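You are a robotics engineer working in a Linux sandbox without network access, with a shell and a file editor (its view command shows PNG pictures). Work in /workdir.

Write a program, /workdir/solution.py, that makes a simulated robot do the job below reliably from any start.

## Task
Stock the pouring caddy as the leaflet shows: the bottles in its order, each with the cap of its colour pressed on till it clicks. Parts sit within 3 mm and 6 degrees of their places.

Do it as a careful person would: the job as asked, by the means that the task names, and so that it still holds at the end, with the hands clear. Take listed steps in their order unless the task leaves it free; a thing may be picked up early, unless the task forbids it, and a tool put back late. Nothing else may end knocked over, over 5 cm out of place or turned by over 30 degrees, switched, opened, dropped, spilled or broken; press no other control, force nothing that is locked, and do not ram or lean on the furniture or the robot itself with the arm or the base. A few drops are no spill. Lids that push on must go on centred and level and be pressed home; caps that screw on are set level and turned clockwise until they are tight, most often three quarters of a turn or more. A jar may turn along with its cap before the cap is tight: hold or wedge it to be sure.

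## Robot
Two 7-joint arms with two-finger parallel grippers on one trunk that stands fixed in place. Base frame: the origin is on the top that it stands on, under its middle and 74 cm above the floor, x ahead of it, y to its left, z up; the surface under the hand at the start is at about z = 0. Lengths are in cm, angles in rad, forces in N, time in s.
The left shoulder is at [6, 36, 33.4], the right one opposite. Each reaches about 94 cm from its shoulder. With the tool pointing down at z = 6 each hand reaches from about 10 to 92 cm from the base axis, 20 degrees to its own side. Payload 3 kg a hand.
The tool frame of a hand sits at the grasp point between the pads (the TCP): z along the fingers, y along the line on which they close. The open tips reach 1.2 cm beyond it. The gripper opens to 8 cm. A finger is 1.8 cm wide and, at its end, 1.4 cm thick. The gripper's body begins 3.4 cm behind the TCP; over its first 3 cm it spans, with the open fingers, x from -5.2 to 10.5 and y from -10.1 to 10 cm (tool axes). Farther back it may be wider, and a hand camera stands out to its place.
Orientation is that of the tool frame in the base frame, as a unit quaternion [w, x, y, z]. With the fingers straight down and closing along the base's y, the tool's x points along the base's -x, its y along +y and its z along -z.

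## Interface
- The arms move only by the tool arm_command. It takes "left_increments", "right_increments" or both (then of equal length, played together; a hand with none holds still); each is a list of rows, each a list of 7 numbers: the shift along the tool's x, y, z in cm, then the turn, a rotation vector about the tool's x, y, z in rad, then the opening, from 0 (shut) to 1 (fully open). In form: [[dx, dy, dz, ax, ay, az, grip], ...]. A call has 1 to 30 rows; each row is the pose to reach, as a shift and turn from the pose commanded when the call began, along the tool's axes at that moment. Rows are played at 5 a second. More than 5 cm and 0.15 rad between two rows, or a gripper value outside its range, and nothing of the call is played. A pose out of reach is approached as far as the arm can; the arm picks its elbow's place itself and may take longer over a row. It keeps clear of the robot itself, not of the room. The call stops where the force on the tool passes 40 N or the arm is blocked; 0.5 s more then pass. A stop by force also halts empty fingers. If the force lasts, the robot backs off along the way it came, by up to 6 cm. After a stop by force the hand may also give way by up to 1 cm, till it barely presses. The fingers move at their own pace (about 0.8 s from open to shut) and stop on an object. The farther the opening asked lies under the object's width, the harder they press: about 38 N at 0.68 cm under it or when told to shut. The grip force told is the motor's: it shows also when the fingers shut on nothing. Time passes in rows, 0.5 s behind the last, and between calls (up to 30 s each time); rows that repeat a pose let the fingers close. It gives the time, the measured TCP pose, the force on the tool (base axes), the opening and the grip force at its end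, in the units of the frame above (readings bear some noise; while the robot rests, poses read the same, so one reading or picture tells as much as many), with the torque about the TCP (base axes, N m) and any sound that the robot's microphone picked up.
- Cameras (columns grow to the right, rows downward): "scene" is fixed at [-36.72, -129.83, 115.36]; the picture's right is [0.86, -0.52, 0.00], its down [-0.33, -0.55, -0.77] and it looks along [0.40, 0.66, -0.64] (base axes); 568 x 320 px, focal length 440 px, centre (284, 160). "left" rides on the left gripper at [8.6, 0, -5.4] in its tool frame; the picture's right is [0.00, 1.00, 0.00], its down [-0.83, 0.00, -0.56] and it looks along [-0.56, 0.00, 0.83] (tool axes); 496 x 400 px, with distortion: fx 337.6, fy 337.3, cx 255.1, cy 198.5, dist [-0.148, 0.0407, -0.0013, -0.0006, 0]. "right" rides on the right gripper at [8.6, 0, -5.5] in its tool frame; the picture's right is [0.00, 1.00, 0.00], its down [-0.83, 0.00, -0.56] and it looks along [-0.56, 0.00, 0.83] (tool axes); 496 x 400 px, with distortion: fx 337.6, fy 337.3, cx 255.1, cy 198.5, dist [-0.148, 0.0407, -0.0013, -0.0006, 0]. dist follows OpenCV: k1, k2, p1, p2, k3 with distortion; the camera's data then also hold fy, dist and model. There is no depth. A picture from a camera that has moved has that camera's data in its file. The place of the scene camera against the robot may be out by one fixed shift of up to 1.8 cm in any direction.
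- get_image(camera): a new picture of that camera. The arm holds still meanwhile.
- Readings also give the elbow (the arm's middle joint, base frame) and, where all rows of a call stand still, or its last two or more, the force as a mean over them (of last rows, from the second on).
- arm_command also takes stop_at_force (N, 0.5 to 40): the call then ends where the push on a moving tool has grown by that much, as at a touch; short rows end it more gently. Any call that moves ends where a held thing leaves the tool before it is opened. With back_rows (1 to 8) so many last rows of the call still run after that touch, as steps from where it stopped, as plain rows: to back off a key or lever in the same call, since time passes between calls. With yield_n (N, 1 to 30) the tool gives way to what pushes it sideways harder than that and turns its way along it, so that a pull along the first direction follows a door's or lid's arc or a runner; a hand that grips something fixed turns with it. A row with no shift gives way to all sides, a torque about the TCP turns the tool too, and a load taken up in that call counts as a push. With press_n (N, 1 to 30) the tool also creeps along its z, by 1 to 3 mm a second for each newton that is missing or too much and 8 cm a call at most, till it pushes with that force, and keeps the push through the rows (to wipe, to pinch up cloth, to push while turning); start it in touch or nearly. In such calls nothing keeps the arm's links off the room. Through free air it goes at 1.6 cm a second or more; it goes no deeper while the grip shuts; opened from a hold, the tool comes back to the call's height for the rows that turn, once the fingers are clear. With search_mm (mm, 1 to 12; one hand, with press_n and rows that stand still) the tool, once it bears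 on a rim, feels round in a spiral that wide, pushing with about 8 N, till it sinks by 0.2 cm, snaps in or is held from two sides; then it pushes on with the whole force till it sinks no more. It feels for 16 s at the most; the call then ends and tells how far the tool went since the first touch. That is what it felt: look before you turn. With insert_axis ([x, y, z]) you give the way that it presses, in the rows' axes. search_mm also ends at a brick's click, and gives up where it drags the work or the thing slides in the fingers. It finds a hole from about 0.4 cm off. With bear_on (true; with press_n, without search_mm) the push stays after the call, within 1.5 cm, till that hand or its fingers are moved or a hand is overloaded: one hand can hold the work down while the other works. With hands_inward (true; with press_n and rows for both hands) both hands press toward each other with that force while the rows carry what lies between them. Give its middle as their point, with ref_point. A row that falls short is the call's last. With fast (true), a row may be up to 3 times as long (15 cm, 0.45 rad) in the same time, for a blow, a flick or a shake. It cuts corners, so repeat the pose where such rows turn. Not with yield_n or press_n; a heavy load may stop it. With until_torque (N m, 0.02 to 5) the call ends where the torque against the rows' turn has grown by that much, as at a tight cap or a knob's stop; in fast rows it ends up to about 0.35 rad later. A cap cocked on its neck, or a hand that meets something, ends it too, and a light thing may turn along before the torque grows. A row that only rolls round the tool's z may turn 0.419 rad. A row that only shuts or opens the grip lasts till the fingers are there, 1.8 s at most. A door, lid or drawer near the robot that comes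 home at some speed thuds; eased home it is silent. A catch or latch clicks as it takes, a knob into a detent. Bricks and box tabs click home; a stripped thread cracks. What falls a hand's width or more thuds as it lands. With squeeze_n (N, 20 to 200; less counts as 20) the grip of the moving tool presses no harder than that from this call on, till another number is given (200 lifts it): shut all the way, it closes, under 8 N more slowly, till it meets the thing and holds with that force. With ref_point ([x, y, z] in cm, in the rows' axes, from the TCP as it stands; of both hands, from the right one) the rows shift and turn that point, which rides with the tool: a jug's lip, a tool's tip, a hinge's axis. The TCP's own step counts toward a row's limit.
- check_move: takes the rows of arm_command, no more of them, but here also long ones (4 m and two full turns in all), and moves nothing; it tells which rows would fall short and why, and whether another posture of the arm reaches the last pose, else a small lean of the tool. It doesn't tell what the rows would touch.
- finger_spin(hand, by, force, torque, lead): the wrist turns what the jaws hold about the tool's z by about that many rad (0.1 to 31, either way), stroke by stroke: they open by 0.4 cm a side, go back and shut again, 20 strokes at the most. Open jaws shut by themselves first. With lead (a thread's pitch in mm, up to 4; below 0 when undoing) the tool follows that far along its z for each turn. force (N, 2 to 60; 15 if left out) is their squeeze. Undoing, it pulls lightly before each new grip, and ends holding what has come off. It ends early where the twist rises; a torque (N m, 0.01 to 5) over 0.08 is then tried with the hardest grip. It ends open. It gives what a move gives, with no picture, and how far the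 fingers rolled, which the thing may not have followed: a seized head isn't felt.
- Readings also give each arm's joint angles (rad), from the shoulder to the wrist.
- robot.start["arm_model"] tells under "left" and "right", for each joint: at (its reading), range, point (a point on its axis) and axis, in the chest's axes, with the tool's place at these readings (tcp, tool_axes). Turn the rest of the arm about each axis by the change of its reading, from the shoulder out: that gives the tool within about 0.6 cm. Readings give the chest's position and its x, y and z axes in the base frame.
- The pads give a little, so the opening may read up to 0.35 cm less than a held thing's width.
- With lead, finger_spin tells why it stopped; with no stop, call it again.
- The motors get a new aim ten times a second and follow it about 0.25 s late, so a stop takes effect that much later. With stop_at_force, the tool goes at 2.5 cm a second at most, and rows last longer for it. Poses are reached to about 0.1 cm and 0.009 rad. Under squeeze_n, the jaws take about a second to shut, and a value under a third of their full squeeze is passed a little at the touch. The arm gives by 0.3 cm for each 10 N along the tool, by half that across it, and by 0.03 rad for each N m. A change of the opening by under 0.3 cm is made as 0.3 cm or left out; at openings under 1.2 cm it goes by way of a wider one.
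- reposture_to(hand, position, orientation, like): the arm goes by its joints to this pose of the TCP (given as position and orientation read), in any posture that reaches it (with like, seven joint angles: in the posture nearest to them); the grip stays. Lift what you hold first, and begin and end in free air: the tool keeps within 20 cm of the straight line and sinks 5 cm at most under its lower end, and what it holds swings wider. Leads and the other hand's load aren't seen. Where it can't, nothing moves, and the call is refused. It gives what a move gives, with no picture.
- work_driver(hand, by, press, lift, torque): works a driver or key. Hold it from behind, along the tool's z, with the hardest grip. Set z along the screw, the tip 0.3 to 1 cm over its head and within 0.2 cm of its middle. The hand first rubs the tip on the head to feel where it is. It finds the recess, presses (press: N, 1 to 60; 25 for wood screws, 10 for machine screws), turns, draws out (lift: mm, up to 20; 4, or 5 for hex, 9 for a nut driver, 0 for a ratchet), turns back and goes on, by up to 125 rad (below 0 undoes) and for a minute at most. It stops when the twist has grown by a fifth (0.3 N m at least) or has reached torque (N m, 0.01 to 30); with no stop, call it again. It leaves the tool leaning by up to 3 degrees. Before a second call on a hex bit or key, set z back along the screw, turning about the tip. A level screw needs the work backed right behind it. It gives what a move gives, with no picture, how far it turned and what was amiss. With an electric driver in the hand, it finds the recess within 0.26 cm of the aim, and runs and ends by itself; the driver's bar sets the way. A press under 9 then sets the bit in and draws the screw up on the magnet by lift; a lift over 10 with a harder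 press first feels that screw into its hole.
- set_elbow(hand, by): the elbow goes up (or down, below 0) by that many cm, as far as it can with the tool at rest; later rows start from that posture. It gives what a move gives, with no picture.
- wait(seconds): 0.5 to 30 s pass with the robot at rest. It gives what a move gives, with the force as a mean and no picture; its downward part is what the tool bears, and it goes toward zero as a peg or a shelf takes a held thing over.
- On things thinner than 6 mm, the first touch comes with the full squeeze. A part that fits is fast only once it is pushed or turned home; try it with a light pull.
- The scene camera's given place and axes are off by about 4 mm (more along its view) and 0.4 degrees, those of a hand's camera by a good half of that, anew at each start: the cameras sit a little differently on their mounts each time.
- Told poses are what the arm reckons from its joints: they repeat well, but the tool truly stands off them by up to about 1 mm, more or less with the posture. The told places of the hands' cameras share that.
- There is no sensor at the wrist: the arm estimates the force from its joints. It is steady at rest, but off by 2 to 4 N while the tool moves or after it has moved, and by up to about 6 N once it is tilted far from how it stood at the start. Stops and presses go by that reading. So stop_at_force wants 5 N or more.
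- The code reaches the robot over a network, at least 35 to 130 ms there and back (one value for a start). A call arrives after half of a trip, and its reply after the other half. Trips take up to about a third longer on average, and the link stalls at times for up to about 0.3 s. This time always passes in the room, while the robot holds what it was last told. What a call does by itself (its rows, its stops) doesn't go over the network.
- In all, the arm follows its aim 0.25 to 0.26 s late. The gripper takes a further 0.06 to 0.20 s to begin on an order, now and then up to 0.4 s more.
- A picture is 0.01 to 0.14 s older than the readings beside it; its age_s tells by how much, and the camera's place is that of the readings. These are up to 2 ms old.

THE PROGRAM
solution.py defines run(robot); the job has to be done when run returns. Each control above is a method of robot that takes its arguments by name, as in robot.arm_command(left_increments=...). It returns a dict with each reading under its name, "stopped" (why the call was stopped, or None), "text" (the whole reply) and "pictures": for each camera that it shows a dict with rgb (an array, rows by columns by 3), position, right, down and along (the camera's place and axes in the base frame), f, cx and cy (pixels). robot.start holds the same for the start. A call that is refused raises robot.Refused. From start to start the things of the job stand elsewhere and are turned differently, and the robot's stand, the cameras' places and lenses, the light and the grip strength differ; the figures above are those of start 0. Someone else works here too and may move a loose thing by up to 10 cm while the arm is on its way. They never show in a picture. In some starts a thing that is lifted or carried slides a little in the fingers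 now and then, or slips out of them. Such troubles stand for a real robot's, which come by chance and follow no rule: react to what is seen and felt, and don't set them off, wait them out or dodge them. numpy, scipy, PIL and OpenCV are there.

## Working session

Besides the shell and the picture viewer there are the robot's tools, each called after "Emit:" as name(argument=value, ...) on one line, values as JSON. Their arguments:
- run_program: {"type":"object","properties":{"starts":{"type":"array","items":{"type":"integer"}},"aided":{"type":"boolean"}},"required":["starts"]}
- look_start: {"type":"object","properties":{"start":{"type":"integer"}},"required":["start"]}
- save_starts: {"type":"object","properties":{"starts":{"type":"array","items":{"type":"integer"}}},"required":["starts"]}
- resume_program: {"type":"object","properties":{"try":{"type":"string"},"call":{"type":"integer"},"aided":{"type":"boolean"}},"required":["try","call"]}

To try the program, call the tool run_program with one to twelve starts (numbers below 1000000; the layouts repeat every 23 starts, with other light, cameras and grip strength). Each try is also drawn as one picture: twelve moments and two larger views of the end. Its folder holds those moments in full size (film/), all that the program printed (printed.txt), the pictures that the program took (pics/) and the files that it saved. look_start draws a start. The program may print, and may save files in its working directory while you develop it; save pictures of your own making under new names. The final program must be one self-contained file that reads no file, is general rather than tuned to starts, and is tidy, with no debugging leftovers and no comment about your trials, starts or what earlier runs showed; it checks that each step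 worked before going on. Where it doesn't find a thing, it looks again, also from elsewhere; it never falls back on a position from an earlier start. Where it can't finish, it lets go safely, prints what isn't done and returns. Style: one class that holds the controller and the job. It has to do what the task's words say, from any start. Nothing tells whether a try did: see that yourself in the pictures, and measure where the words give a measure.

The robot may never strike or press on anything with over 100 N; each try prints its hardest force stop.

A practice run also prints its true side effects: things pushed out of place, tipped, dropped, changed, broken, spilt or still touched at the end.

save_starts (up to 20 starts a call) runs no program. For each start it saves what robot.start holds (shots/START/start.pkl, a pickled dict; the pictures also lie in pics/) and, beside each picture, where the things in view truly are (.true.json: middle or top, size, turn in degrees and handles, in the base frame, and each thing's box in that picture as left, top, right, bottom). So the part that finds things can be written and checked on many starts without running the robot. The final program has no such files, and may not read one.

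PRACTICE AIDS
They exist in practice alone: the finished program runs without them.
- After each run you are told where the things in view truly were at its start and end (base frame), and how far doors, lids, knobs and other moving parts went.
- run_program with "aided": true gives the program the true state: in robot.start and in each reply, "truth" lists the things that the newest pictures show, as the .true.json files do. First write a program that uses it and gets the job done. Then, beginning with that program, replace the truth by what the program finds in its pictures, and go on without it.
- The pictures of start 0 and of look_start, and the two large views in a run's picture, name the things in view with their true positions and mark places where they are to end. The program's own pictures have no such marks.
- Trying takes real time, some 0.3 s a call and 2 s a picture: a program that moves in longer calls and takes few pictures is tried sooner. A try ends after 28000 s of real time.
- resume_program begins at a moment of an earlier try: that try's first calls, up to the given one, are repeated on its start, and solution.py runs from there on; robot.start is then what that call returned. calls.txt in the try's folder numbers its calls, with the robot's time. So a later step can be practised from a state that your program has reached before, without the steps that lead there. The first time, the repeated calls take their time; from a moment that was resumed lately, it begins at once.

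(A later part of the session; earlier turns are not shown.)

```bash
cd /workdir; wc -l src/*.py; cat src/70_handling.py
```

```text
   158 src/10_geometry.py
   174 src/20_arms.py
   272 src/30_kit.py
   379 src/40_vision.py
   239 src/50_motion.py
   261 src/60_seeing.py
   341 src/70_handling.py
   111 src/80_job.py
  1935 total
    # ---- planning picks and places

    def obstacles(self, thing):
        """What a hand at the thing must keep clear of, the arms aside."""
        return Solids(TRUNK + [zone._replace(pad=BERTH - 0.2) for zone in FOOT_ZONES] + self.room_solids + self.solids(thing))

    def reach(self, hand, grip, thing, poses, costs=(0.0,), head_on=False):
        """The cheapest way to hold the thing by that grip in one of the poses: from straight above, or head on along the fingers."""
        poses = (np.array(poses)[:, None] @ thing.shape.turns).reshape(-1, 4, 4)
        tools = poses @ grip.pose
        costs = np.repeat(costs, len(thing.shape.turns)) + grip.cost + 3 * np.abs(tools[:, 2, 1]) + self.rng.uniform(0, 0.7 * self.setbacks)
        lifts = -tools[:, :3, 2] if head_on else np.tile(UP, (len(tools), 1))
        usable = np.flatnonzero(is_over_table(tools, grip))
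        if not len(usable):
            return None
        fingers, scene = np.vstack([finger_spheres(opening_for(grip)), finger_spheres(grip.width)]), self.obstacles(thing)
        for part, least, wanted in ((HAND_SPHERES, 0.25, 0.8), (fingers, 0.05, 0.3)):
            centres = np.hstack([carry(tools[usable], part[:, :3]) + run * lifts[usable, None] for run in np.linspace(0, thing.shape.clearing, 3)])
            gaps = scene.room(centres, np.tile(part[:, 3], 3))
            costs[usable] += 3 * np.exp(-np.maximum(gaps, 0) / wanted)
            usable = usable[gaps > least]
            if not len(usable):
                return None
        postures, index = solve_postures(hand, tools[usable], 41)
        is_near_other, options = norm((poses[0] - ARM_FOOT[OTHER[hand]])[:2, 3]) < 36, []
        for park in self.parks(OTHER[hand]):
            if len(postures) and (is_near_other or not options):
                totals = costs[usable[index]] + self.effort(hand, postures, park)
                order = np.argsort(totals)
                best = np.r_[order[:300], order[300::len(order) // 400 + 1]]
                chosen = usable[index[best]]
                options += filter(None, [self.descent(hand, grip, thing, park, postures[best], poses[chosen], lifts[chosen], totals[best])])
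        return cheapest(options)

    def descent(self, hand, grip, thing, park, postures, poses, lifts, costs):
        """Of the postures that hold the thing in the poses, the cheapest to which the arm can come down."""
        scene, spheres = self.scene(hand, park, 0, thing), hand_spheres(opening_for(grip))
        gaps = arm_room(hand, postures, spheres[:7], *scene)
        if gaps.max() <= 0:
            return None
        postures, poses, lifts, costs = (values[gaps > 0] for values in (postures, poses, lifts, costs + 2 * np.exp(-np.maximum(gaps, 0) / 1.5)))
        loaded, tools = with_load(spheres, thing, grip), poses @ grip.pose
        full = CRUISE - (carry(tools[0], loaded[:, :3])[:, 2] - loaded[:, 3]).min()
        runs = np.linspace(0, max(full, 7), 13)[:, None, None]
        beyond = np.maximum(runs - thing.shape.clearing, 0)
        is_beyond = beyond.ravel() > 0
        outward = unit((tools - ARM_FOOT[hand])[:, :3, 3] * (1, 1, 0))
        for extra, slant in enumerate((0 * outward, -tools[:, :3, 2] * (1, 1, 0), outward, 2 * outward - 0.5 * UP, np.eye(3)[0] + 0 * outward)):
            paths, counts = follow(hand, postures, shifts((runs - beyond) * lifts + beyond * (UP + slant)) @ tools)
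            totals, found = costs + 0.15 * (len(runs) - counts), []
            hopeful = [option for option in np.argsort(totals) if counts[option] > 4]
            for option in hopeful[:8] + hopeful[8::6]:
                if found and totals[option] > min(found)[0]:
                    break
                path, steps = paths[option, :counts[option]], slice(counts[option])
                gaps = np.where(is_beyond[steps], arm_room(hand, path, loaded, *scene), arm_room(hand, path, spheres, *scene))
                to_thing = arm_room(hand, path, spheres, Solids(replace(thing, pose=poses[option]).solids))
                is_open = np.cumprod((gaps > np.linspace(-0.2, 0.8, 13)[steps]) & (to_thing > -0.1)) > 0
                tops = np.flatnonzero(is_open & is_beyond[steps] & (np.minimum(gaps, to_thing) > 1.5))
                if len(tops) and is_open[4]:
                    sums = costs[option] + 0.15 * (len(runs) - 1 - tops) + np.maximum.accumulate(self.aversion(hand, path, park))[tops]
                    found.append((sums.min(), option, tops[np.argmin(sums)]))
            if found:
                cost, option, top = min(found)
                return Reach(cost + min(extra, 1), hand, grip, poses[option], paths[option, top], park, lifts[option])
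        return None

    def snatches(self, cap, width):
        """Ways to get a cap out of a corner with a loose grip, whichever way it lies: random tries, of which the roomiest breed.

        In a wide grip the cap may lie nearer to one finger, which then sweeps it to the middle.
        """
        low, high = np.array([(0, -1.1, -1.4, 1.4 - width / 2, 0.5), (2 * np.pi, 1.1, 1.4, width / 2 - 1.4, 0.85)])
        grip = Grip(shift(z=1.8) @ DOWN, width, 4 + 0.4 * width, True)
        spheres, scene = hand_spheres(opening_for(grip)), self.obstacles(cap)
        spheres, tries = np.vstack([spheres, spheres - (0, 0, CAP.clearing, 0)]), self.rng.uniform(low, high, (2000, 5))
        for count in (80, 60, 0):
            tools = shift(*cap.middle) @ turn("z", tries[:, 0]) @ shifts(tries[:, 2:]) @ turn("y", tries[:, 1]) @ DOWN
            gaps = scene.room(carry(tools, spheres[:, :3]), spheres[:, 3]) - 9 * ~is_over_table(tools, grip)
            order = np.argsort(0.1 * tries[:, 2] ** 2 - np.minimum(gaps, 0.5) + self.rng.uniform(0, 0.1, len(gaps)))
            chosen = tries[order[:240]]
            tries = np.clip(tries[order[:count]].repeat(12, 0) + 0.04 * (high - low) * self.rng.normal(size=(12 * count, 5)), low, high)
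        poses, costs = tools[order[:240]] @ inverse(grip.pose), 3 * chosen[:, 2] ** 2 + 0.3 * np.abs(chosen[:, 3]) + 3 * (chosen[:, 4] - 0.5)
        picks, stand_in = [], replace(cap, shape=replace(CAP, spins=1))
        for hand, part in itertools.product(HANDS, (0, 1)):
            if pick := self.reach(hand, grip, stand_in, poses[part::2], costs[part::2], True):
                tool = pick.pose @ grip.pose
                swept = shift(*tool[:3, 1] * (tool[:3, 1] @ (tool[:3, 3] - cap.middle))) @ cap.pose
                picks.append(pick._replace(pose=swept, grip=grip._replace(pose=inverse(swept) @ tool)))
        return picks

    def reach_seat(self, hand, grip, thing):
        """Like reach, for the thing's seat; what slides in far may be let go above it."""
        if grip.loose or not self.is_ready(thing):
            return None
        drops = np.arange(0, thing.shape.drop + 0.1, 0.5)
        return self.reach(hand, grip, thing, [shift(z=drop) @ thing.goal for drop in drops], drops)

    def free_places(self, thing, avoid=()):
        """Places on the table where the thing can be put down, the roomy ones near the caddy first."""
        clearance = CELL * ndimage.distance_transform_edt(np.pad(self.free, 1))[1:-1:10, 1:-1:10].ravel()
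        places = self.grid[::10, ::10].reshape(-1, 3)
        around_it = Solids(self.solids(thing) + TRUNK + FOOT_ZONES + [drum(14, 0, 5, shift(*place)) for place in avoid])
        clearance = np.minimum(clearance, around_it.room(places[:, None] + UP, np.array([7.0])) + 7)
        order = np.argsort(0.5 * norm(places - self.caddy.middle) - 4 * clearance + np.abs(places[:, 0] - 35))
        chosen = []
        for place in places[order][clearance[order] > min(thing.shape.radius, 4) + 2]:
            if all(norm(place - other) > 9 for other in chosen):
                chosen.append(place)
        return chosen[:10]

    def reach_stopover(self, hand, grip, thing, avoid=()):
        """A way to put the thing down: best so that it can be seated from there, else as near to its usual rest as may be."""
        finishers, options = self.finishers(thing), []
        rank = thing.shape.best_rest(grip)
        for place in self.free_places(thing, avoid):
            for rest in thing.shape.rests[rank:max(rank + 1, 2)]:
                for angle in around(1 if thing.shape.spins == ROUND and abs(rest[2, 2]) > 0.9 else 8):
                    pose = shift(*place) @ turn("z", angle) @ rest
                    if put := self.reach(hand, grip, thing, [pose]):
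                        takes = filter(None, (self.reach(*finisher, thing, [pose], head_on=True) for finisher in finishers))
                        options.append(put._replace(cost=put.cost + min((take.cost for take in takes), default=30 + rest[2, 2] ** 2)))
            if sum(option.cost < 30 or rank or not finishers for option in options) > 2:
                break
        return cheapest(options)

    def finishers(self, thing):
        """The hands and the usual grips with which the thing can be seated."""
        return [(hand, grip) for hand in HANDS for grip in thing.shape.grips if self.reach_seat(hand, grip, thing)]

    def plan_pick(self, thing, avoid=()):
        """The best way to take the thing: so that it can be seated at once, else, or to clear some places, for a stopover."""
        picks = []
        for choice in (thing.shape.grips, thing.shape.spare_grips):
            direct = []
            for grip, hand in itertools.product(sorted(choice, key=lambda grip: grip.cost), HANDS):
                if direct and 2 * grip.cost + 2 > min(direct)[0]:
                    break
                if norm(((thing.pose @ grip.pose)[:3, 3] - thing.middle)[:2]) > thing.shape.lever:
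                    continue
                if pick := self.reach(hand, grip, thing, [thing.pose], head_on=thing.base is None):
                    picks.append(pick)
                    if put := not avoid and self.reach_seat(hand, grip, thing):
                        direct.append((pick.cost + put.cost, len(picks) - 1))
            if direct:
                return picks[min(direct)[1]]
            if any(pick.cost < 9 and not thing.shape.best_rest(pick.grip) for pick in picks):
                break
        else:
            for width in (2.8, 5.0, 7.1) if thing.shape is CAP else ():
                if width < 3 or min((pick.cost for pick in picks), default=99) > 16:
                    picks += self.snatches(thing, width)
        for pick in sorted(picks, key=lambda pick: pick.cost + 6 * thing.shape.best_rest(pick.grip))[:6]:
            if self.reach_stopover(pick.hand, pick.grip, thing, avoid):
                return pick
        return None

    # ---- picking and placing

    def held(self):
        """The load, as it is now in the hand."""
        return replace(self.load.thing, pose=self.tool(self.load.hand) @ inverse(self.load.grip.pose))

    def settle(self, hand, goal, point, tolerance):
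        """Nudges the tool until a point that rides with it is where it would be with the tool at the goal."""
        for _ in range(4):
            tool = self.tool(hand)
            miss = (carry(goal, [point]) - carry(tool, [point]))[0]
            if norm(miss * (1, 1, 0.4)) < tolerance:
                break
            self.glide(hand, shift(*0.8 * miss) @ tool)

    def check_load(self):
        thing, hand, grip = self.load
        if not (1.3 if grip.loose else max(grip.width - 0.5, 0.08)) < self.read(hand, "finger_gap") < grip.width + 0.3:
            self.last_seen[thing] = self.held().middle
            self.load = None
            raise Setback(f"the {thing} is not in the fingers")

    def pick(self, thing, way):
        _, hand, grip, pose, posture, park, lift = way
        hold, clearing = inverse(thing.pose) @ pose @ grip.pose, thing.shape.clearing
        self.travel(hand, posture, park)
        self.review(self.picture(hand), thing)
        if norm((thing.pose @ hold - pose @ grip.pose)[:3, 3]) > 1.2:
            raise Setback(f"the {thing} has shifted")
        self.opening[hand] = opening_for(grip)
        self.come_down(hand, thing.pose @ hold, lift, clearing)
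        self.review(self.picture(hand), thing)
        goal = thing.pose @ hold
        is_shallow = thing.shape in (DIVIDER, STIRRER) and grip.width > 1 and not thing.base
        above = shift(z=0.25 * is_shallow) @ goal
        self.approach(hand, shift(*(clearing - 0.5) * lift) @ above, above, stride=0.7, stop_at_force=7)
        self.settle(hand, above, np.zeros(3), 0.13)
        if is_shallow:
            self.glide(hand, shift(z=-0.25) @ goal, stride=0.06, stop_at_force=5)
        slack = inverse(goal) @ self.tool(hand)
        self.set_fingers(hand, 0, squeeze_n=thing.shape.squeeze)
        self.load = Load(thing, hand, grip._replace(pose=grip.pose @ shift(slack[0, 3], 0, slack[2, 3])))
        self.missed[thing].append(thing.pose)
        self.move(thing, None)
        thing.base, self.misses = None, 0
        self.check_load()
        self.missed[thing].clear()
        self.rise(hand)
        self.check_load()

    def aim(self, host):
        """Looks at the load and at what it goes into, and corrects where both are taken to be."""
        thing, hand, grip = self.load
        picture = self.picture(hand)
        self.check_load()
        spin = 0.01 * (thing.shape.spins < ROUND)
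        axes = shift(*picture.tool[:3, 3]) @ turn("z", heading(picture.tool[:3, 1]) - np.pi / 2)
        kept, slid, swung = (0.015, 0.015, 0.02, 0.008, 0.012, spin), (0.06, 0.03, 0.5, 0.01, 0.04, spin), (0.1, 0.02, 0.1, 0.008, 0.12, spin)
        found = clearest(*(sight(self.held(), [picture], self.solids(), spread, axes, TRUST) for spread in (kept, slid, swung)))
        if found.score > 0.4 * thing.shape.sure and not grip.loose:
            self.load = Load(thing, hand, grip._replace(pose=inverse(found.pose) @ picture.tool))
        self.review(picture, self.caddy)
        if host and host.base:
            spread = np.add(sliding(host, 0.04), (0, 0, 0.02, 0, 0, 0))
            self.move(host, fit(host, [picture], self.solids(host) + self.held().solids, spread).pose)

    def edge_in(self, rim):
        """Works a sharp-edged load over the rim, one corner first; where that meets the rim, it tries a little to the side."""
        thing, hand, grip = self.load
        corners, steps = (np.array(column) for column in zip(*thing.shape.ways_in))
        tools = rim @ steps @ grip.pose
        canted = follow(hand, np.tile(self.posture(hand), (len(tools), 1)), [tools[:, 1]] * 2)[0][:, -1]
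        gaps = np.minimum(arm_room(hand, canted, hand_spheres(grip.width), *self.scene(hand, self.posture(OTHER[hand]), 0)), 20 * limit_room(canted).min(1) - 0.5)
        best = np.argmax(np.minimum(gaps, 1) - 0.1 * norm((corners - grip.pose[:3, 3])[:, :2]) + self.rng.uniform(0, 0.7 * self.misses, len(gaps)))
        if gaps[best] < 0:
            return
        aside = unit(np.cross(UP, rim[:3, :3] @ corners[best]))
        for offset in (0, 0.09, -0.09, 0.18, -0.18):
            goal = shift(*offset * aside) @ tools[best, 0]
            self.approach(hand, shift(z=0.4 * bool(offset)) @ self.tool(hand), goal, stride=0.7)
            self.settle(hand, goal, carry(inverse(grip.pose), [corners[best]])[0], 0.045)
            _, dipped, pressed, upright, centred = tools[best] @ inverse(tools[best, 0]) @ self.tool(hand)
            if not self.glide(hand, dipped, stride=0.2, stop_at_force=6):
                self.glide(hand, pressed, stride=0.2, start=dipped)
                if not self.glide(hand, upright, centred, stride=0.2, start=pressed, stop_at_force=12):
                    return
                break
        raise Setback(f"the {thing} does not go in")

    def lower(self, pose, force):
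        """Lowers the load to that pose or until it meets that force, and tells how far it stays off."""
        hand = self.load.hand
        self.glide(hand, shift(z=pose[2, 3] - self.held().pose[2, 3] - 0.1) @ self.tool(hand), stride=0.4, stop_at_force=force)
        self.check_load()
        off = (self.held().pose - pose)[:3, 3]
        return off[2] if norm(off[:2]) < 0.7 else np.inf

    def slide_in(self, pose, entry):
        """Lowers the load to that pose; where it meets a rim, it feels for the opening."""
        thing, hand, _ = self.load
        slack = np.clip(entry / 2, 0.4, 0.8)
        if (height := self.lower(pose, 7)) > slack:
            if height > entry - 0.6 > 0:
                self.play(hand, np.zeros((2, 6)), press_n=8, search_mm=min(4 + 2 * self.misses, 9), insert_axis=(-self.tool(hand)[2, :3]).tolist())
                self.check_load()
            if self.lower(pose, 14) > (slack if entry else 1.4):
                raise Setback(f"the {thing} does not go in")

    def press_on(self):
        """Presses the cap in the fingers down, ever harder, until it clicks."""
        cap, hand, _ = self.load
        for force in (22, 30, 37):
            if "snap" not in self.heard:
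                self.glide(hand, shift(z=-1.8) @ self.tool(hand), stride=0.15, stop_at_force=force)
        if "snap" not in self.heard:
            raise Setback(f"the {cap} has not clicked")

    def place(self, put, host):
        """Brings the load down as planned, into the host or onto the table, and lets go."""
        thing, hand, grip = self.load
        local = inverse(host.pose) @ put.pose if host else put.pose
        entry = thing.shape.entry - (put.pose - thing.goal)[2, 3] if host else 0
        self.travel(hand, put.posture, put.park)
        for height in (thing.shape.clearing, entry + 0.35 if host else 1.5):
            self.aim(host)
            pose = host.pose @ local if host else local
            self.come_down(hand, pose @ self.load.grip.pose, UP, height)
        if host and thing.shape.corner and self.misses != 2:
            self.edge_in(shift(z=entry) @ pose)
        else:
            self.settle(hand, shift(z=height) @ pose @ self.load.grip.pose, inverse(self.load.grip.pose)[:3, 3], 0.045 if host else 0.3)
        self.heard = ""
        self.slide_in(pose, entry)
        if host and thing.shape is CAP:
            self.press_on()
            self.done.add(thing)
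        self.release(thing.goal if host else pose, host)
        if not host and (grip.loose or self.misses):
            self.move(thing, None)

    def release(self, pose, base):
        """Lets go of the load, which is in that pose, and takes the hand up."""
        thing, hand, grip = self.load
        self.set_fingers(hand, opening_for(grip))
        self.load, thing.base = None, base
        self.move(thing, pose)
        self.rise(hand)
        self.set_fingers(hand, FULL_GAP)

    def let_go(self):
        """Sets the load down as it is held: on a free place if the arm gets there, else where it is."""
        thing, hand, grip = self.load
        grounded = shift(z=-carry(self.held().pose, thing.shape.points)[:, 2].min()) @ self.held().pose
        centred = shift(*-self.held().middle[:2]) @ grounded
        poses = [shift(*place) @ turn("z", angle) @ centred for place in self.free_places(thing)[:4] for angle in around(4)]
        with suppress(Setback):
            if put := poses and self.reach(hand, grip, thing, poses, np.zeros(len(poses))):
                self.travel(hand, put.posture, put.park)
                grounded = put.pose
        with suppress(Setback):
            self.come_down(hand, grounded @ grip.pose, UP, 0, stop_at_force=7)
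        self.release(self.held().pose, None)
        self.move(thing, None)

    def take(self, thing):
        """Picks the thing up or, if it is hemmed in, the nearest of its neighbours that can be moved."""
        loose = [other for other in self.stock if other.pose is not None and other.base is None and other is not thing]
        for other in [thing] + sorted(loose, key=lambda other: norm(other.middle - thing.middle)):
            if norm(other.middle - thing.middle) < 22 and (way := self.plan_pick(other, [] if other is thing else [thing.middle])):
                return self.pick(other, way)
        raise Setback(f"neither hand can take the {thing} to its place")

    def deliver(self, due):
        """Seats the load if it is the thing that is due and the grip allows it, else puts it down on the table."""
        thing, hand, grip = self.load
        seat = thing is due and self.reach_seat(hand, grip, thing)
        avoid = [] if thing is due else [due.middle]
        if stopover := (not seat or self.misses > 2 or thing in self.unfaced) and self.reach_stopover(hand, grip, thing, avoid):
            self.place(stopover, None)
        elif seat:
            self.place(seat, thing.host)
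        else:
            raise Setback(f"there is no place for the {thing}")
```

```bash
cd /workdir; cat src/80_job.py; cat src/50_motion.py
```

```text
    # ---- the job

    def is_ready(self, thing):
        """Tells if what the thing belongs in or on is in its own place."""
        return thing.host.pose is not None and (thing.host is self.caddy or thing.host in self.done)

    def is_seated(self, thing):
        """Tells if the thing was last seen in its seat."""
        if thing.pose is None or thing.base is not thing.host or thing.shape is CAP:
            return False
        off = inverse(thing.goal) @ thing.pose
        return norm(off[:3, 3]) < 0.35 and lean(off) < 0.09

    def recover(self):
        """Gets the hands clear of the table after a setback."""
        for hand in HANDS:
            if self.load and self.load.hand == hand:
                with suppress(Setback):
                    self.check_load()
            if not self.load and self.opening[hand] == 0:
                self.set_fingers(hand, max(self.read(hand, "finger_gap") + 0.8, 1.3))
            self.rise(hand)
            if not self.load and self.opening[hand] < FULL_GAP:
                self.set_fingers(hand, FULL_GAP)

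    def check_seat(self, thing, pictures):
        """Counts the thing as done if the pictures show it in its seat; else it is stuck or lost."""
        is_seen = self.note(thing, self.sight_seated(thing, pictures), thing.host)
        if is_seen and self.is_seated(thing):
            self.done.add(thing)
            self.move(thing, thing.goal)
        else:
            self.done.discard(thing)
            self.move(thing, thing.pose if is_seen else None)

    def step(self, thing):
        """Takes the thing one move nearer to its seat."""
        self.find_lost(thing)
        if not self.load and thing in self.unfaced:
            self.face(thing)
        if self.is_seated(thing):
            self.done.add(thing)
            return
        if not self.load:
            self.take(thing)
        hand, is_due = self.load.hand, self.load.thing is thing
        self.deliver(thing)
        if is_due and thing.base and thing not in self.done:
            self.move(thing, None)
            picture = self.picture(hand)
            self.review(picture, self.caddy)
            self.check_seat(thing, [picture])

    def put_in(self, thing):
        """Works on a thing until it is in its seat, cannot be found or has been tried often enough."""
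        self.setbacks = 0
        for _ in range(ATTEMPTS):
            try:
                self.step(thing)
            except Setback as setback:
                print(f"{thing}: {setback}")
                self.setbacks, self.misses = self.setbacks + 1, self.misses + 1
                self.recover()
            if thing in self.done or {thing, self.caddy} & self.given_up:
                break
        if self.load:
            self.let_go()

    def inspect(self):
        """Checks that all that has been put in the caddy is still in its seat; a cap has been checked by its click."""
        if pictures := self.caddy.pose is not None and self.look_round(self.caddy.middle[:2], 38):
            self.note(self.caddy, sight(self.caddy, pictures, self.solids(self.caddy), sliding(self.caddy, 0.3)))
            for thing in self.stock:
                if thing in self.done and thing.shape is not CAP and self.is_ready(thing):
                    self.check_seat(thing, pictures)

    def start_up(self):
        """Lifts both hands and draws them back from whatever stands ahead."""
        for hand in HANDS:
            self.calibrate(hand, self.robot.start["pictures"][hand])
            pose = self.tool(hand)
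            pose[2, 3] = max(pose[2, 3], 39)
            self.glide(hand, pose)
            pose[0, 3] = min(pose[0, 3], 44)
            self.glide(hand, pose)

    def work(self):
        try:
            self.start_up()
            self.survey()
            for _ in range(PASSES):
                self.given_up.clear()
                for thing in self.stock:
                    if thing not in self.done and (thing.host is self.caddy or thing.host in self.done):
                        self.put_in(thing)
                self.inspect()
                if self.done == set(self.stock):
                    break
            for hand in HANDS:
                self.park(hand, self.parks(hand)[0])
        except Setback as setback:
            print(f"Stopped: {setback}")
            if self.load:
                self.let_go()
        for thing in self.stock:
            if thing not in self.done:
                print(f"Not done: the {thing} is not in its place.")


def run(robot):
    CaddyStocker(robot).work()
# ------------------------------------------------------------------------ controller and job

CRUISE = 13.5  # Height above which hands and loads cross the table.
ATTEMPTS, PASSES = 12, 3
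# Until the room has been seen, the arms keep out of the far part of the table and from beside it.
UNSEEN_ROOM = [box((64, -200, 0), (200, 200, 200)), box((CLEAR_AHEAD, -200, 0), (200, 200, 30)), *sides(-44, 44)]
# A way to bring a hand down on a thing in that pose: from which posture, with the other arm in which,
# and the direction from which it makes the last stretch.
Reach = namedtuple("Reach", "cost hand grip pose posture park lift")
# How a hand leaves again: along lift up to a level, then straight to the place at which it started in that posture.
WayOut = namedtuple("WayOut", "lift level start posture")
Load = namedtuple("Load", "thing hand grip")


def cheapest(reaches):
    return min(reaches, key=lambda reach: reach.cost, default=None)


class Setback(Exception):
    """A step did not work."""


class CaddyStocker:
    """Drives the robot and does the job."""

    def __init__(self, robot):
        self.robot = robot
        self.reading = dict(robot.start)
        self.rng = np.random.default_rng(0)
        self.opening = dict.fromkeys(HANDS, FULL_GAP)
        self.mount = {hand: CAMERA.copy() for hand in HANDS}
        self.wood = dict.fromkeys(HANDS, WOOD)
        self.pad_views = {hand: [] for hand in HANDS}
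        self.shunned = {hand: [] for hand in HANDS}
        self.caddy, self.rack, self.leaflet = Thing(CADDY, "brown"), Thing(RACK, "wood"), Thing(LEAFLET, "white")
        self.stock = stock_list(self.caddy)
        self.things = [self.caddy, self.rack, self.leaflet, *self.stock]
        self.room_solids = UNSEEN_ROOM
        self.grid = self.free = None         # Points on the table, and which of them have nothing strange on them.
        self.way_out = {}                    # For a hand that is down, how it came there.
        self.load = None
        self.last_seen = {}
        self.missed = defaultdict(list)      # For a thing, the poses in which the fingers did not get it.
        self.unfaced = {thing for thing in self.stock if thing.shape is CAP}  # Their mouths may be at either end.
        self.faint = set()                   # Things that are hard to see, so that not seeing them means little.
        self.given_up = set()                # Lost things that have been searched for in vain.
        self.done = set()
        self.setbacks = self.misses = 0      # Setbacks with the thing that is due, and since the last pick.
        self.heard = ""

    # ---- talking to the robot

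    def call(self, control, **arguments):
        """Runs a control and returns why it was stopped, if it was."""
        try:
            reply = getattr(self.robot, control)(**arguments)
        except self.robot.Refused as refusal:
            raise Setback(f"{control} was refused: {refusal}") from refusal
        self.reading.update(reply)
        self.heard += reply.get("heard") or ""
        return reply["stopped"]

    def read(self, hand, name):
        return np.array(self.reading[f"{hand}_{name}"], float)

    def tool(self, hand):
        pose = shift(*self.read(hand, "position"))
        pose[:3, :3] = Rotation.from_quat(np.roll(self.read(hand, "orientation"), -1)).as_matrix()
        return pose

    def posture(self, hand):
        return self.read(hand, "joint angles")

    def play(self, hand, steps, **options):
        rows = [[*map(float, step), self.opening[hand] / FULL_GAP] for step in steps]
        return self.call("arm_command", **{f"{hand}_increments": rows}, **options)

    def glide(self, hand, *goals, stride=3.0, start=None, **options):
        """Moves the tool along straight lines through the goals, by at most stride for each row; tells why it did not arrive.

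        The moves count from where the tool is, or from start: where it would be if nothing pressed on it.
        """
        rows, start = [np.zeros(6)], self.tool(hand) if start is None else start
        for goal in goals:
            way = six_of(inverse(start) @ goal) - rows[-1]
            count = int(max(norm(way[:3]) / stride, norm(way[3:]) / min(0.1, stride / 5))) + 1
            rows += list(rows[-1] + np.linspace(0, way, min(count, 30 // len(goals)) + 1)[1:])
        stopped = self.play(hand, rows[1:], **options)
        return stopped or not self.has_reached(hand, goals[-1]) and f"the {hand} arm falls short"

    def has_reached(self, hand, goal):
        miss = six_of(inverse(goal) @ self.tool(hand))
        return norm(miss[:3]) < 0.45 and norm(miss[3:]) < 0.04

    def approach(self, hand, *goals, **options):
        """Like glide, but not to arrive is a setback, after which the arm shuns the postures of that way down."""
        stopped = self.glide(hand, *goals, **options)
        if not self.has_reached(hand, goals[-1]):
            self.shunned[hand] += [self.posture(hand), self.way_out[hand].posture]
            raise Setback(stopped)

    def set_fingers(self, hand, opening, **options):
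        self.opening[hand] = float(np.clip(opening, 0, FULL_GAP))
        self.play(hand, [np.zeros(6)], **options)

    # ---- planning motions

    def solids(self, *without):
        return [solid for thing in self.things if thing.pose is not None and thing not in without for solid in thing.solids]

    def scene(self, hand, other, level, *without):
        """The solids and the zones that an arm must keep clear of, with the other in that posture and the table at that level."""
        arm = arm_solids(OTHER[hand], other)
        return (Solids(TRUNK + arm + self.room_solids + self.solids(*without) + [floor_at(level)]),
                Solids(FOOT_ZONES + [solid._replace(pad=solid.pad + BERTH) for solid in arm]))

    def spheres(self, hand):
        """The hand, with its load."""
        spheres = hand_spheres(self.opening[hand])
        return with_load(spheres, self.load.thing, self.load.grip) if self.load and self.load.hand == hand else spheres

    def is_at(self, hand, posture):
        return np.abs(self.posture(hand) - posture).max() < 0.2

    def parks(self, hand):
        """Where the arm can wait, the nearest first."""
        return sorted(PARKS, key=lambda park: norm(park - self.posture(hand)))

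    def aversion(self, hand, postures, other):
        """High for postures at a joint's limit, folded, close to the other arm's shoulder, and where the robot would not go before."""
        wrists, shoulder = carry(link_frames(hand, postures)[:, 8], [(0, 0, -13)]), link_spheres(link_frames(OTHER[hand], other), (1, 2))
        costs = 4 * ramp(-sphere_gap(wrists, np.array([12]), *shoulder), -2.5, 5) + 4 * np.exp(-limit_room(postures) / 0.04).sum(1)
        costs += 4 * ramp(postures[:, 3], 2.95, 0.12) + 2 * ramp(-postures[:, 5], -0.2, 0.5) * ramp(np.abs(postures[:, 4]), 1.1, 0.6)
        return costs + sum(4 * (np.abs(postures - shunned).max(1) < 0.4) for shunned in self.shunned[hand])

    def effort(self, hand, postures, park):
        """The cost of going to each posture, with the other arm parked there."""
        return posture_cost(postures, self.posture(hand)) + self.aversion(hand, postures, park) + 0.5 * (not self.is_at(OTHER[hand], park))

    def route(self, hand, goal):
        """Postures from the present one to the goal between which the arm can swing freely, high over the table."""
        start, spheres = self.posture(hand), self.spheres(hand)
        scenes = self.scene(hand, self.posture(OTHER[hand]), 0), [Solids([floor_at(CRUISE - 1.5)])]
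        vias = start + self.rng.uniform(size=(900, 1)) * (goal - start)
        vias += self.rng.uniform(-0.7, 1, (900, 1)).clip(0) * (DRAWN_IN - vias) * (DRAWN_IN != 0)
        vias += self.rng.normal(size=(900, 7)) * np.linspace(0.15, 1.0, 900)[:, None] * (1, 0.8, 0.6, 0.8, 0.6, 0.7, 1)
        end_room = [arm_room(hand, np.array([start, goal]), spheres, *scene) for scene in scenes]

        def passable(a, b):
            path = np.linspace(a, b, int(np.abs(b - a).max() / 0.035) + 2)
            away = np.abs(path[:, None] - (start, goal)).max(2)
            wanted = [np.minimum(1.5, (room - slack + 4 * away).min(1)) for room, slack in zip(end_room, (0.1, 1.0))]
            return all((arm_room(hand, path[first::5], spheres, *scene) >= least[first::5]).all()
                       for first in (2, 4, 0, 1, 3) if first < len(path) for scene, least in zip(scenes, wanted))

        if passable(start, goal):
            return [start, goal]
        vias = vias[limit_room(vias).min(1) > 0.1]
        vias = vias[np.min([arm_room(hand, vias, spheres, *scene) for scene in scenes], axis=0) > 2.5]
        nodes = np.vstack([goal, vias[::len(vias) // 120 + 1]])
        to_goal = norm(nodes - goal) + 0.5 * (np.arange(len(nodes)) > 0)
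        tolls = 0.5 + 0.4 * self.aversion(hand, nodes, self.posture(OTHER[hand])) * (np.arange(len(nodes)) > 0)
        queue, reached = [(0.0, 0.0, -1, ())], set()
        for _ in range(2500):
            if not queue:
                break
            _, length, node, trail = heapq.heappop(queue)
            points = [start] + [nodes[index] for index in trail]
            if node in reached or trail and not passable(*points[-2:]):
                continue
            if node == 0:
                return points
            reached.add(node)
            lengths = length + norm(nodes - points[-1]) + tolls
            for index, total in enumerate(lengths):
                heapq.heappush(queue, (total + 3 * to_goal[index], total, index, trail + (index,)))
        raise Setback(f"no free way for the {hand} arm")

    def stray(self, hand, posture):
        """How far the arm's links are from where they are in that posture."""
        frames = link_frames(hand, np.array([posture, self.posture(hand)]))
        return norm(frames[0, :, :3, 3] - frames[1, :, :3, 3])[[4, 5, 8]].max()

    def reposture(self, hand, posture):
        """Goes to a posture by the joints or, where the robot refuses that, by leading the tool along the same way."""
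        pose, start = tool_at(hand, posture), self.posture(hand)
        try:
            stopped = self.call("reposture_to", hand=hand, position=pose[:3, 3].tolist(), like=posture.tolist(),
                                orientation=np.roll(Rotation.from_matrix(pose[:3, :3]).as_quat(), 1).tolist())
        except Setback:
            for via in np.linspace(start, posture, int(np.abs(posture - start).max() / 0.3) + 2)[1:]:
                if stopped := self.glide(hand, tool_at(hand, via)) or self.stray(hand, via) > 8 and "the arm strays from its way":
                    break
        if stopped:
            raise Setback(stopped)

    def swing(self, hand, goal):
        points = self.route(hand, goal)
            for posture in np.linspace(a, b, int(np.abs(b - a)[:6].max() / 0.9) + 2)[1:]:
                self.reposture(hand, posture)
        if self.stray(hand, goal) > 2.5:
            self.reposture(hand, goal)
        if self.stray(hand, goal) > 6 or norm((self.tool(hand) - tool_at(hand, goal))[:3, 3]) > 1:
            raise Setback(f"the {hand} arm has not reached its posture")

    def park(self, hand, posture):
        for _ in range(3):
            with suppress(Setback):
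                if not self.is_at(hand, posture):
                    self.swing(hand, posture)
        if not self.is_at(hand, posture):
            raise Setback(f"the {hand} arm cannot get out of the way")

    def travel(self, hand, goal, park):
        """Parks the other arm and brings this one to a posture."""
        self.park(OTHER[hand], park)
        try:
            self.swing(hand, goal)
        except Setback:
            self.shunned[hand].append(goal)
            raise

    def come_down(self, hand, goal, lift, distance, **options):
        """Brings a hand to that distance from the goal, in the direction of lift, and notes the way back."""
        hover = shift(*distance * lift) @ goal
        self.way_out.setdefault(hand, WayOut(lift, hover[2, 3], self.tool(hand)[:3, 3], self.posture(hand)))
        self.approach(hand, hover, stride=1.5, **options)

    def rise(self, hand):
        """Takes a hand back the way it came down, also if its load slips out meanwhile."""
        if hand in self.way_out:
            lift, level, start, _ = self.way_out.pop(hand)
            for _ in range(2):
                tool = self.tool(hand)
                goals = shift(*max(level - tool[2, 3], 0) * lift / lift[2]) @ tool, shift(*start - tool[:3, 3]) @ tool
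                if "left the tool" not in (self.glide(hand, *goals, stride=1.2) or ""):
                    break
```

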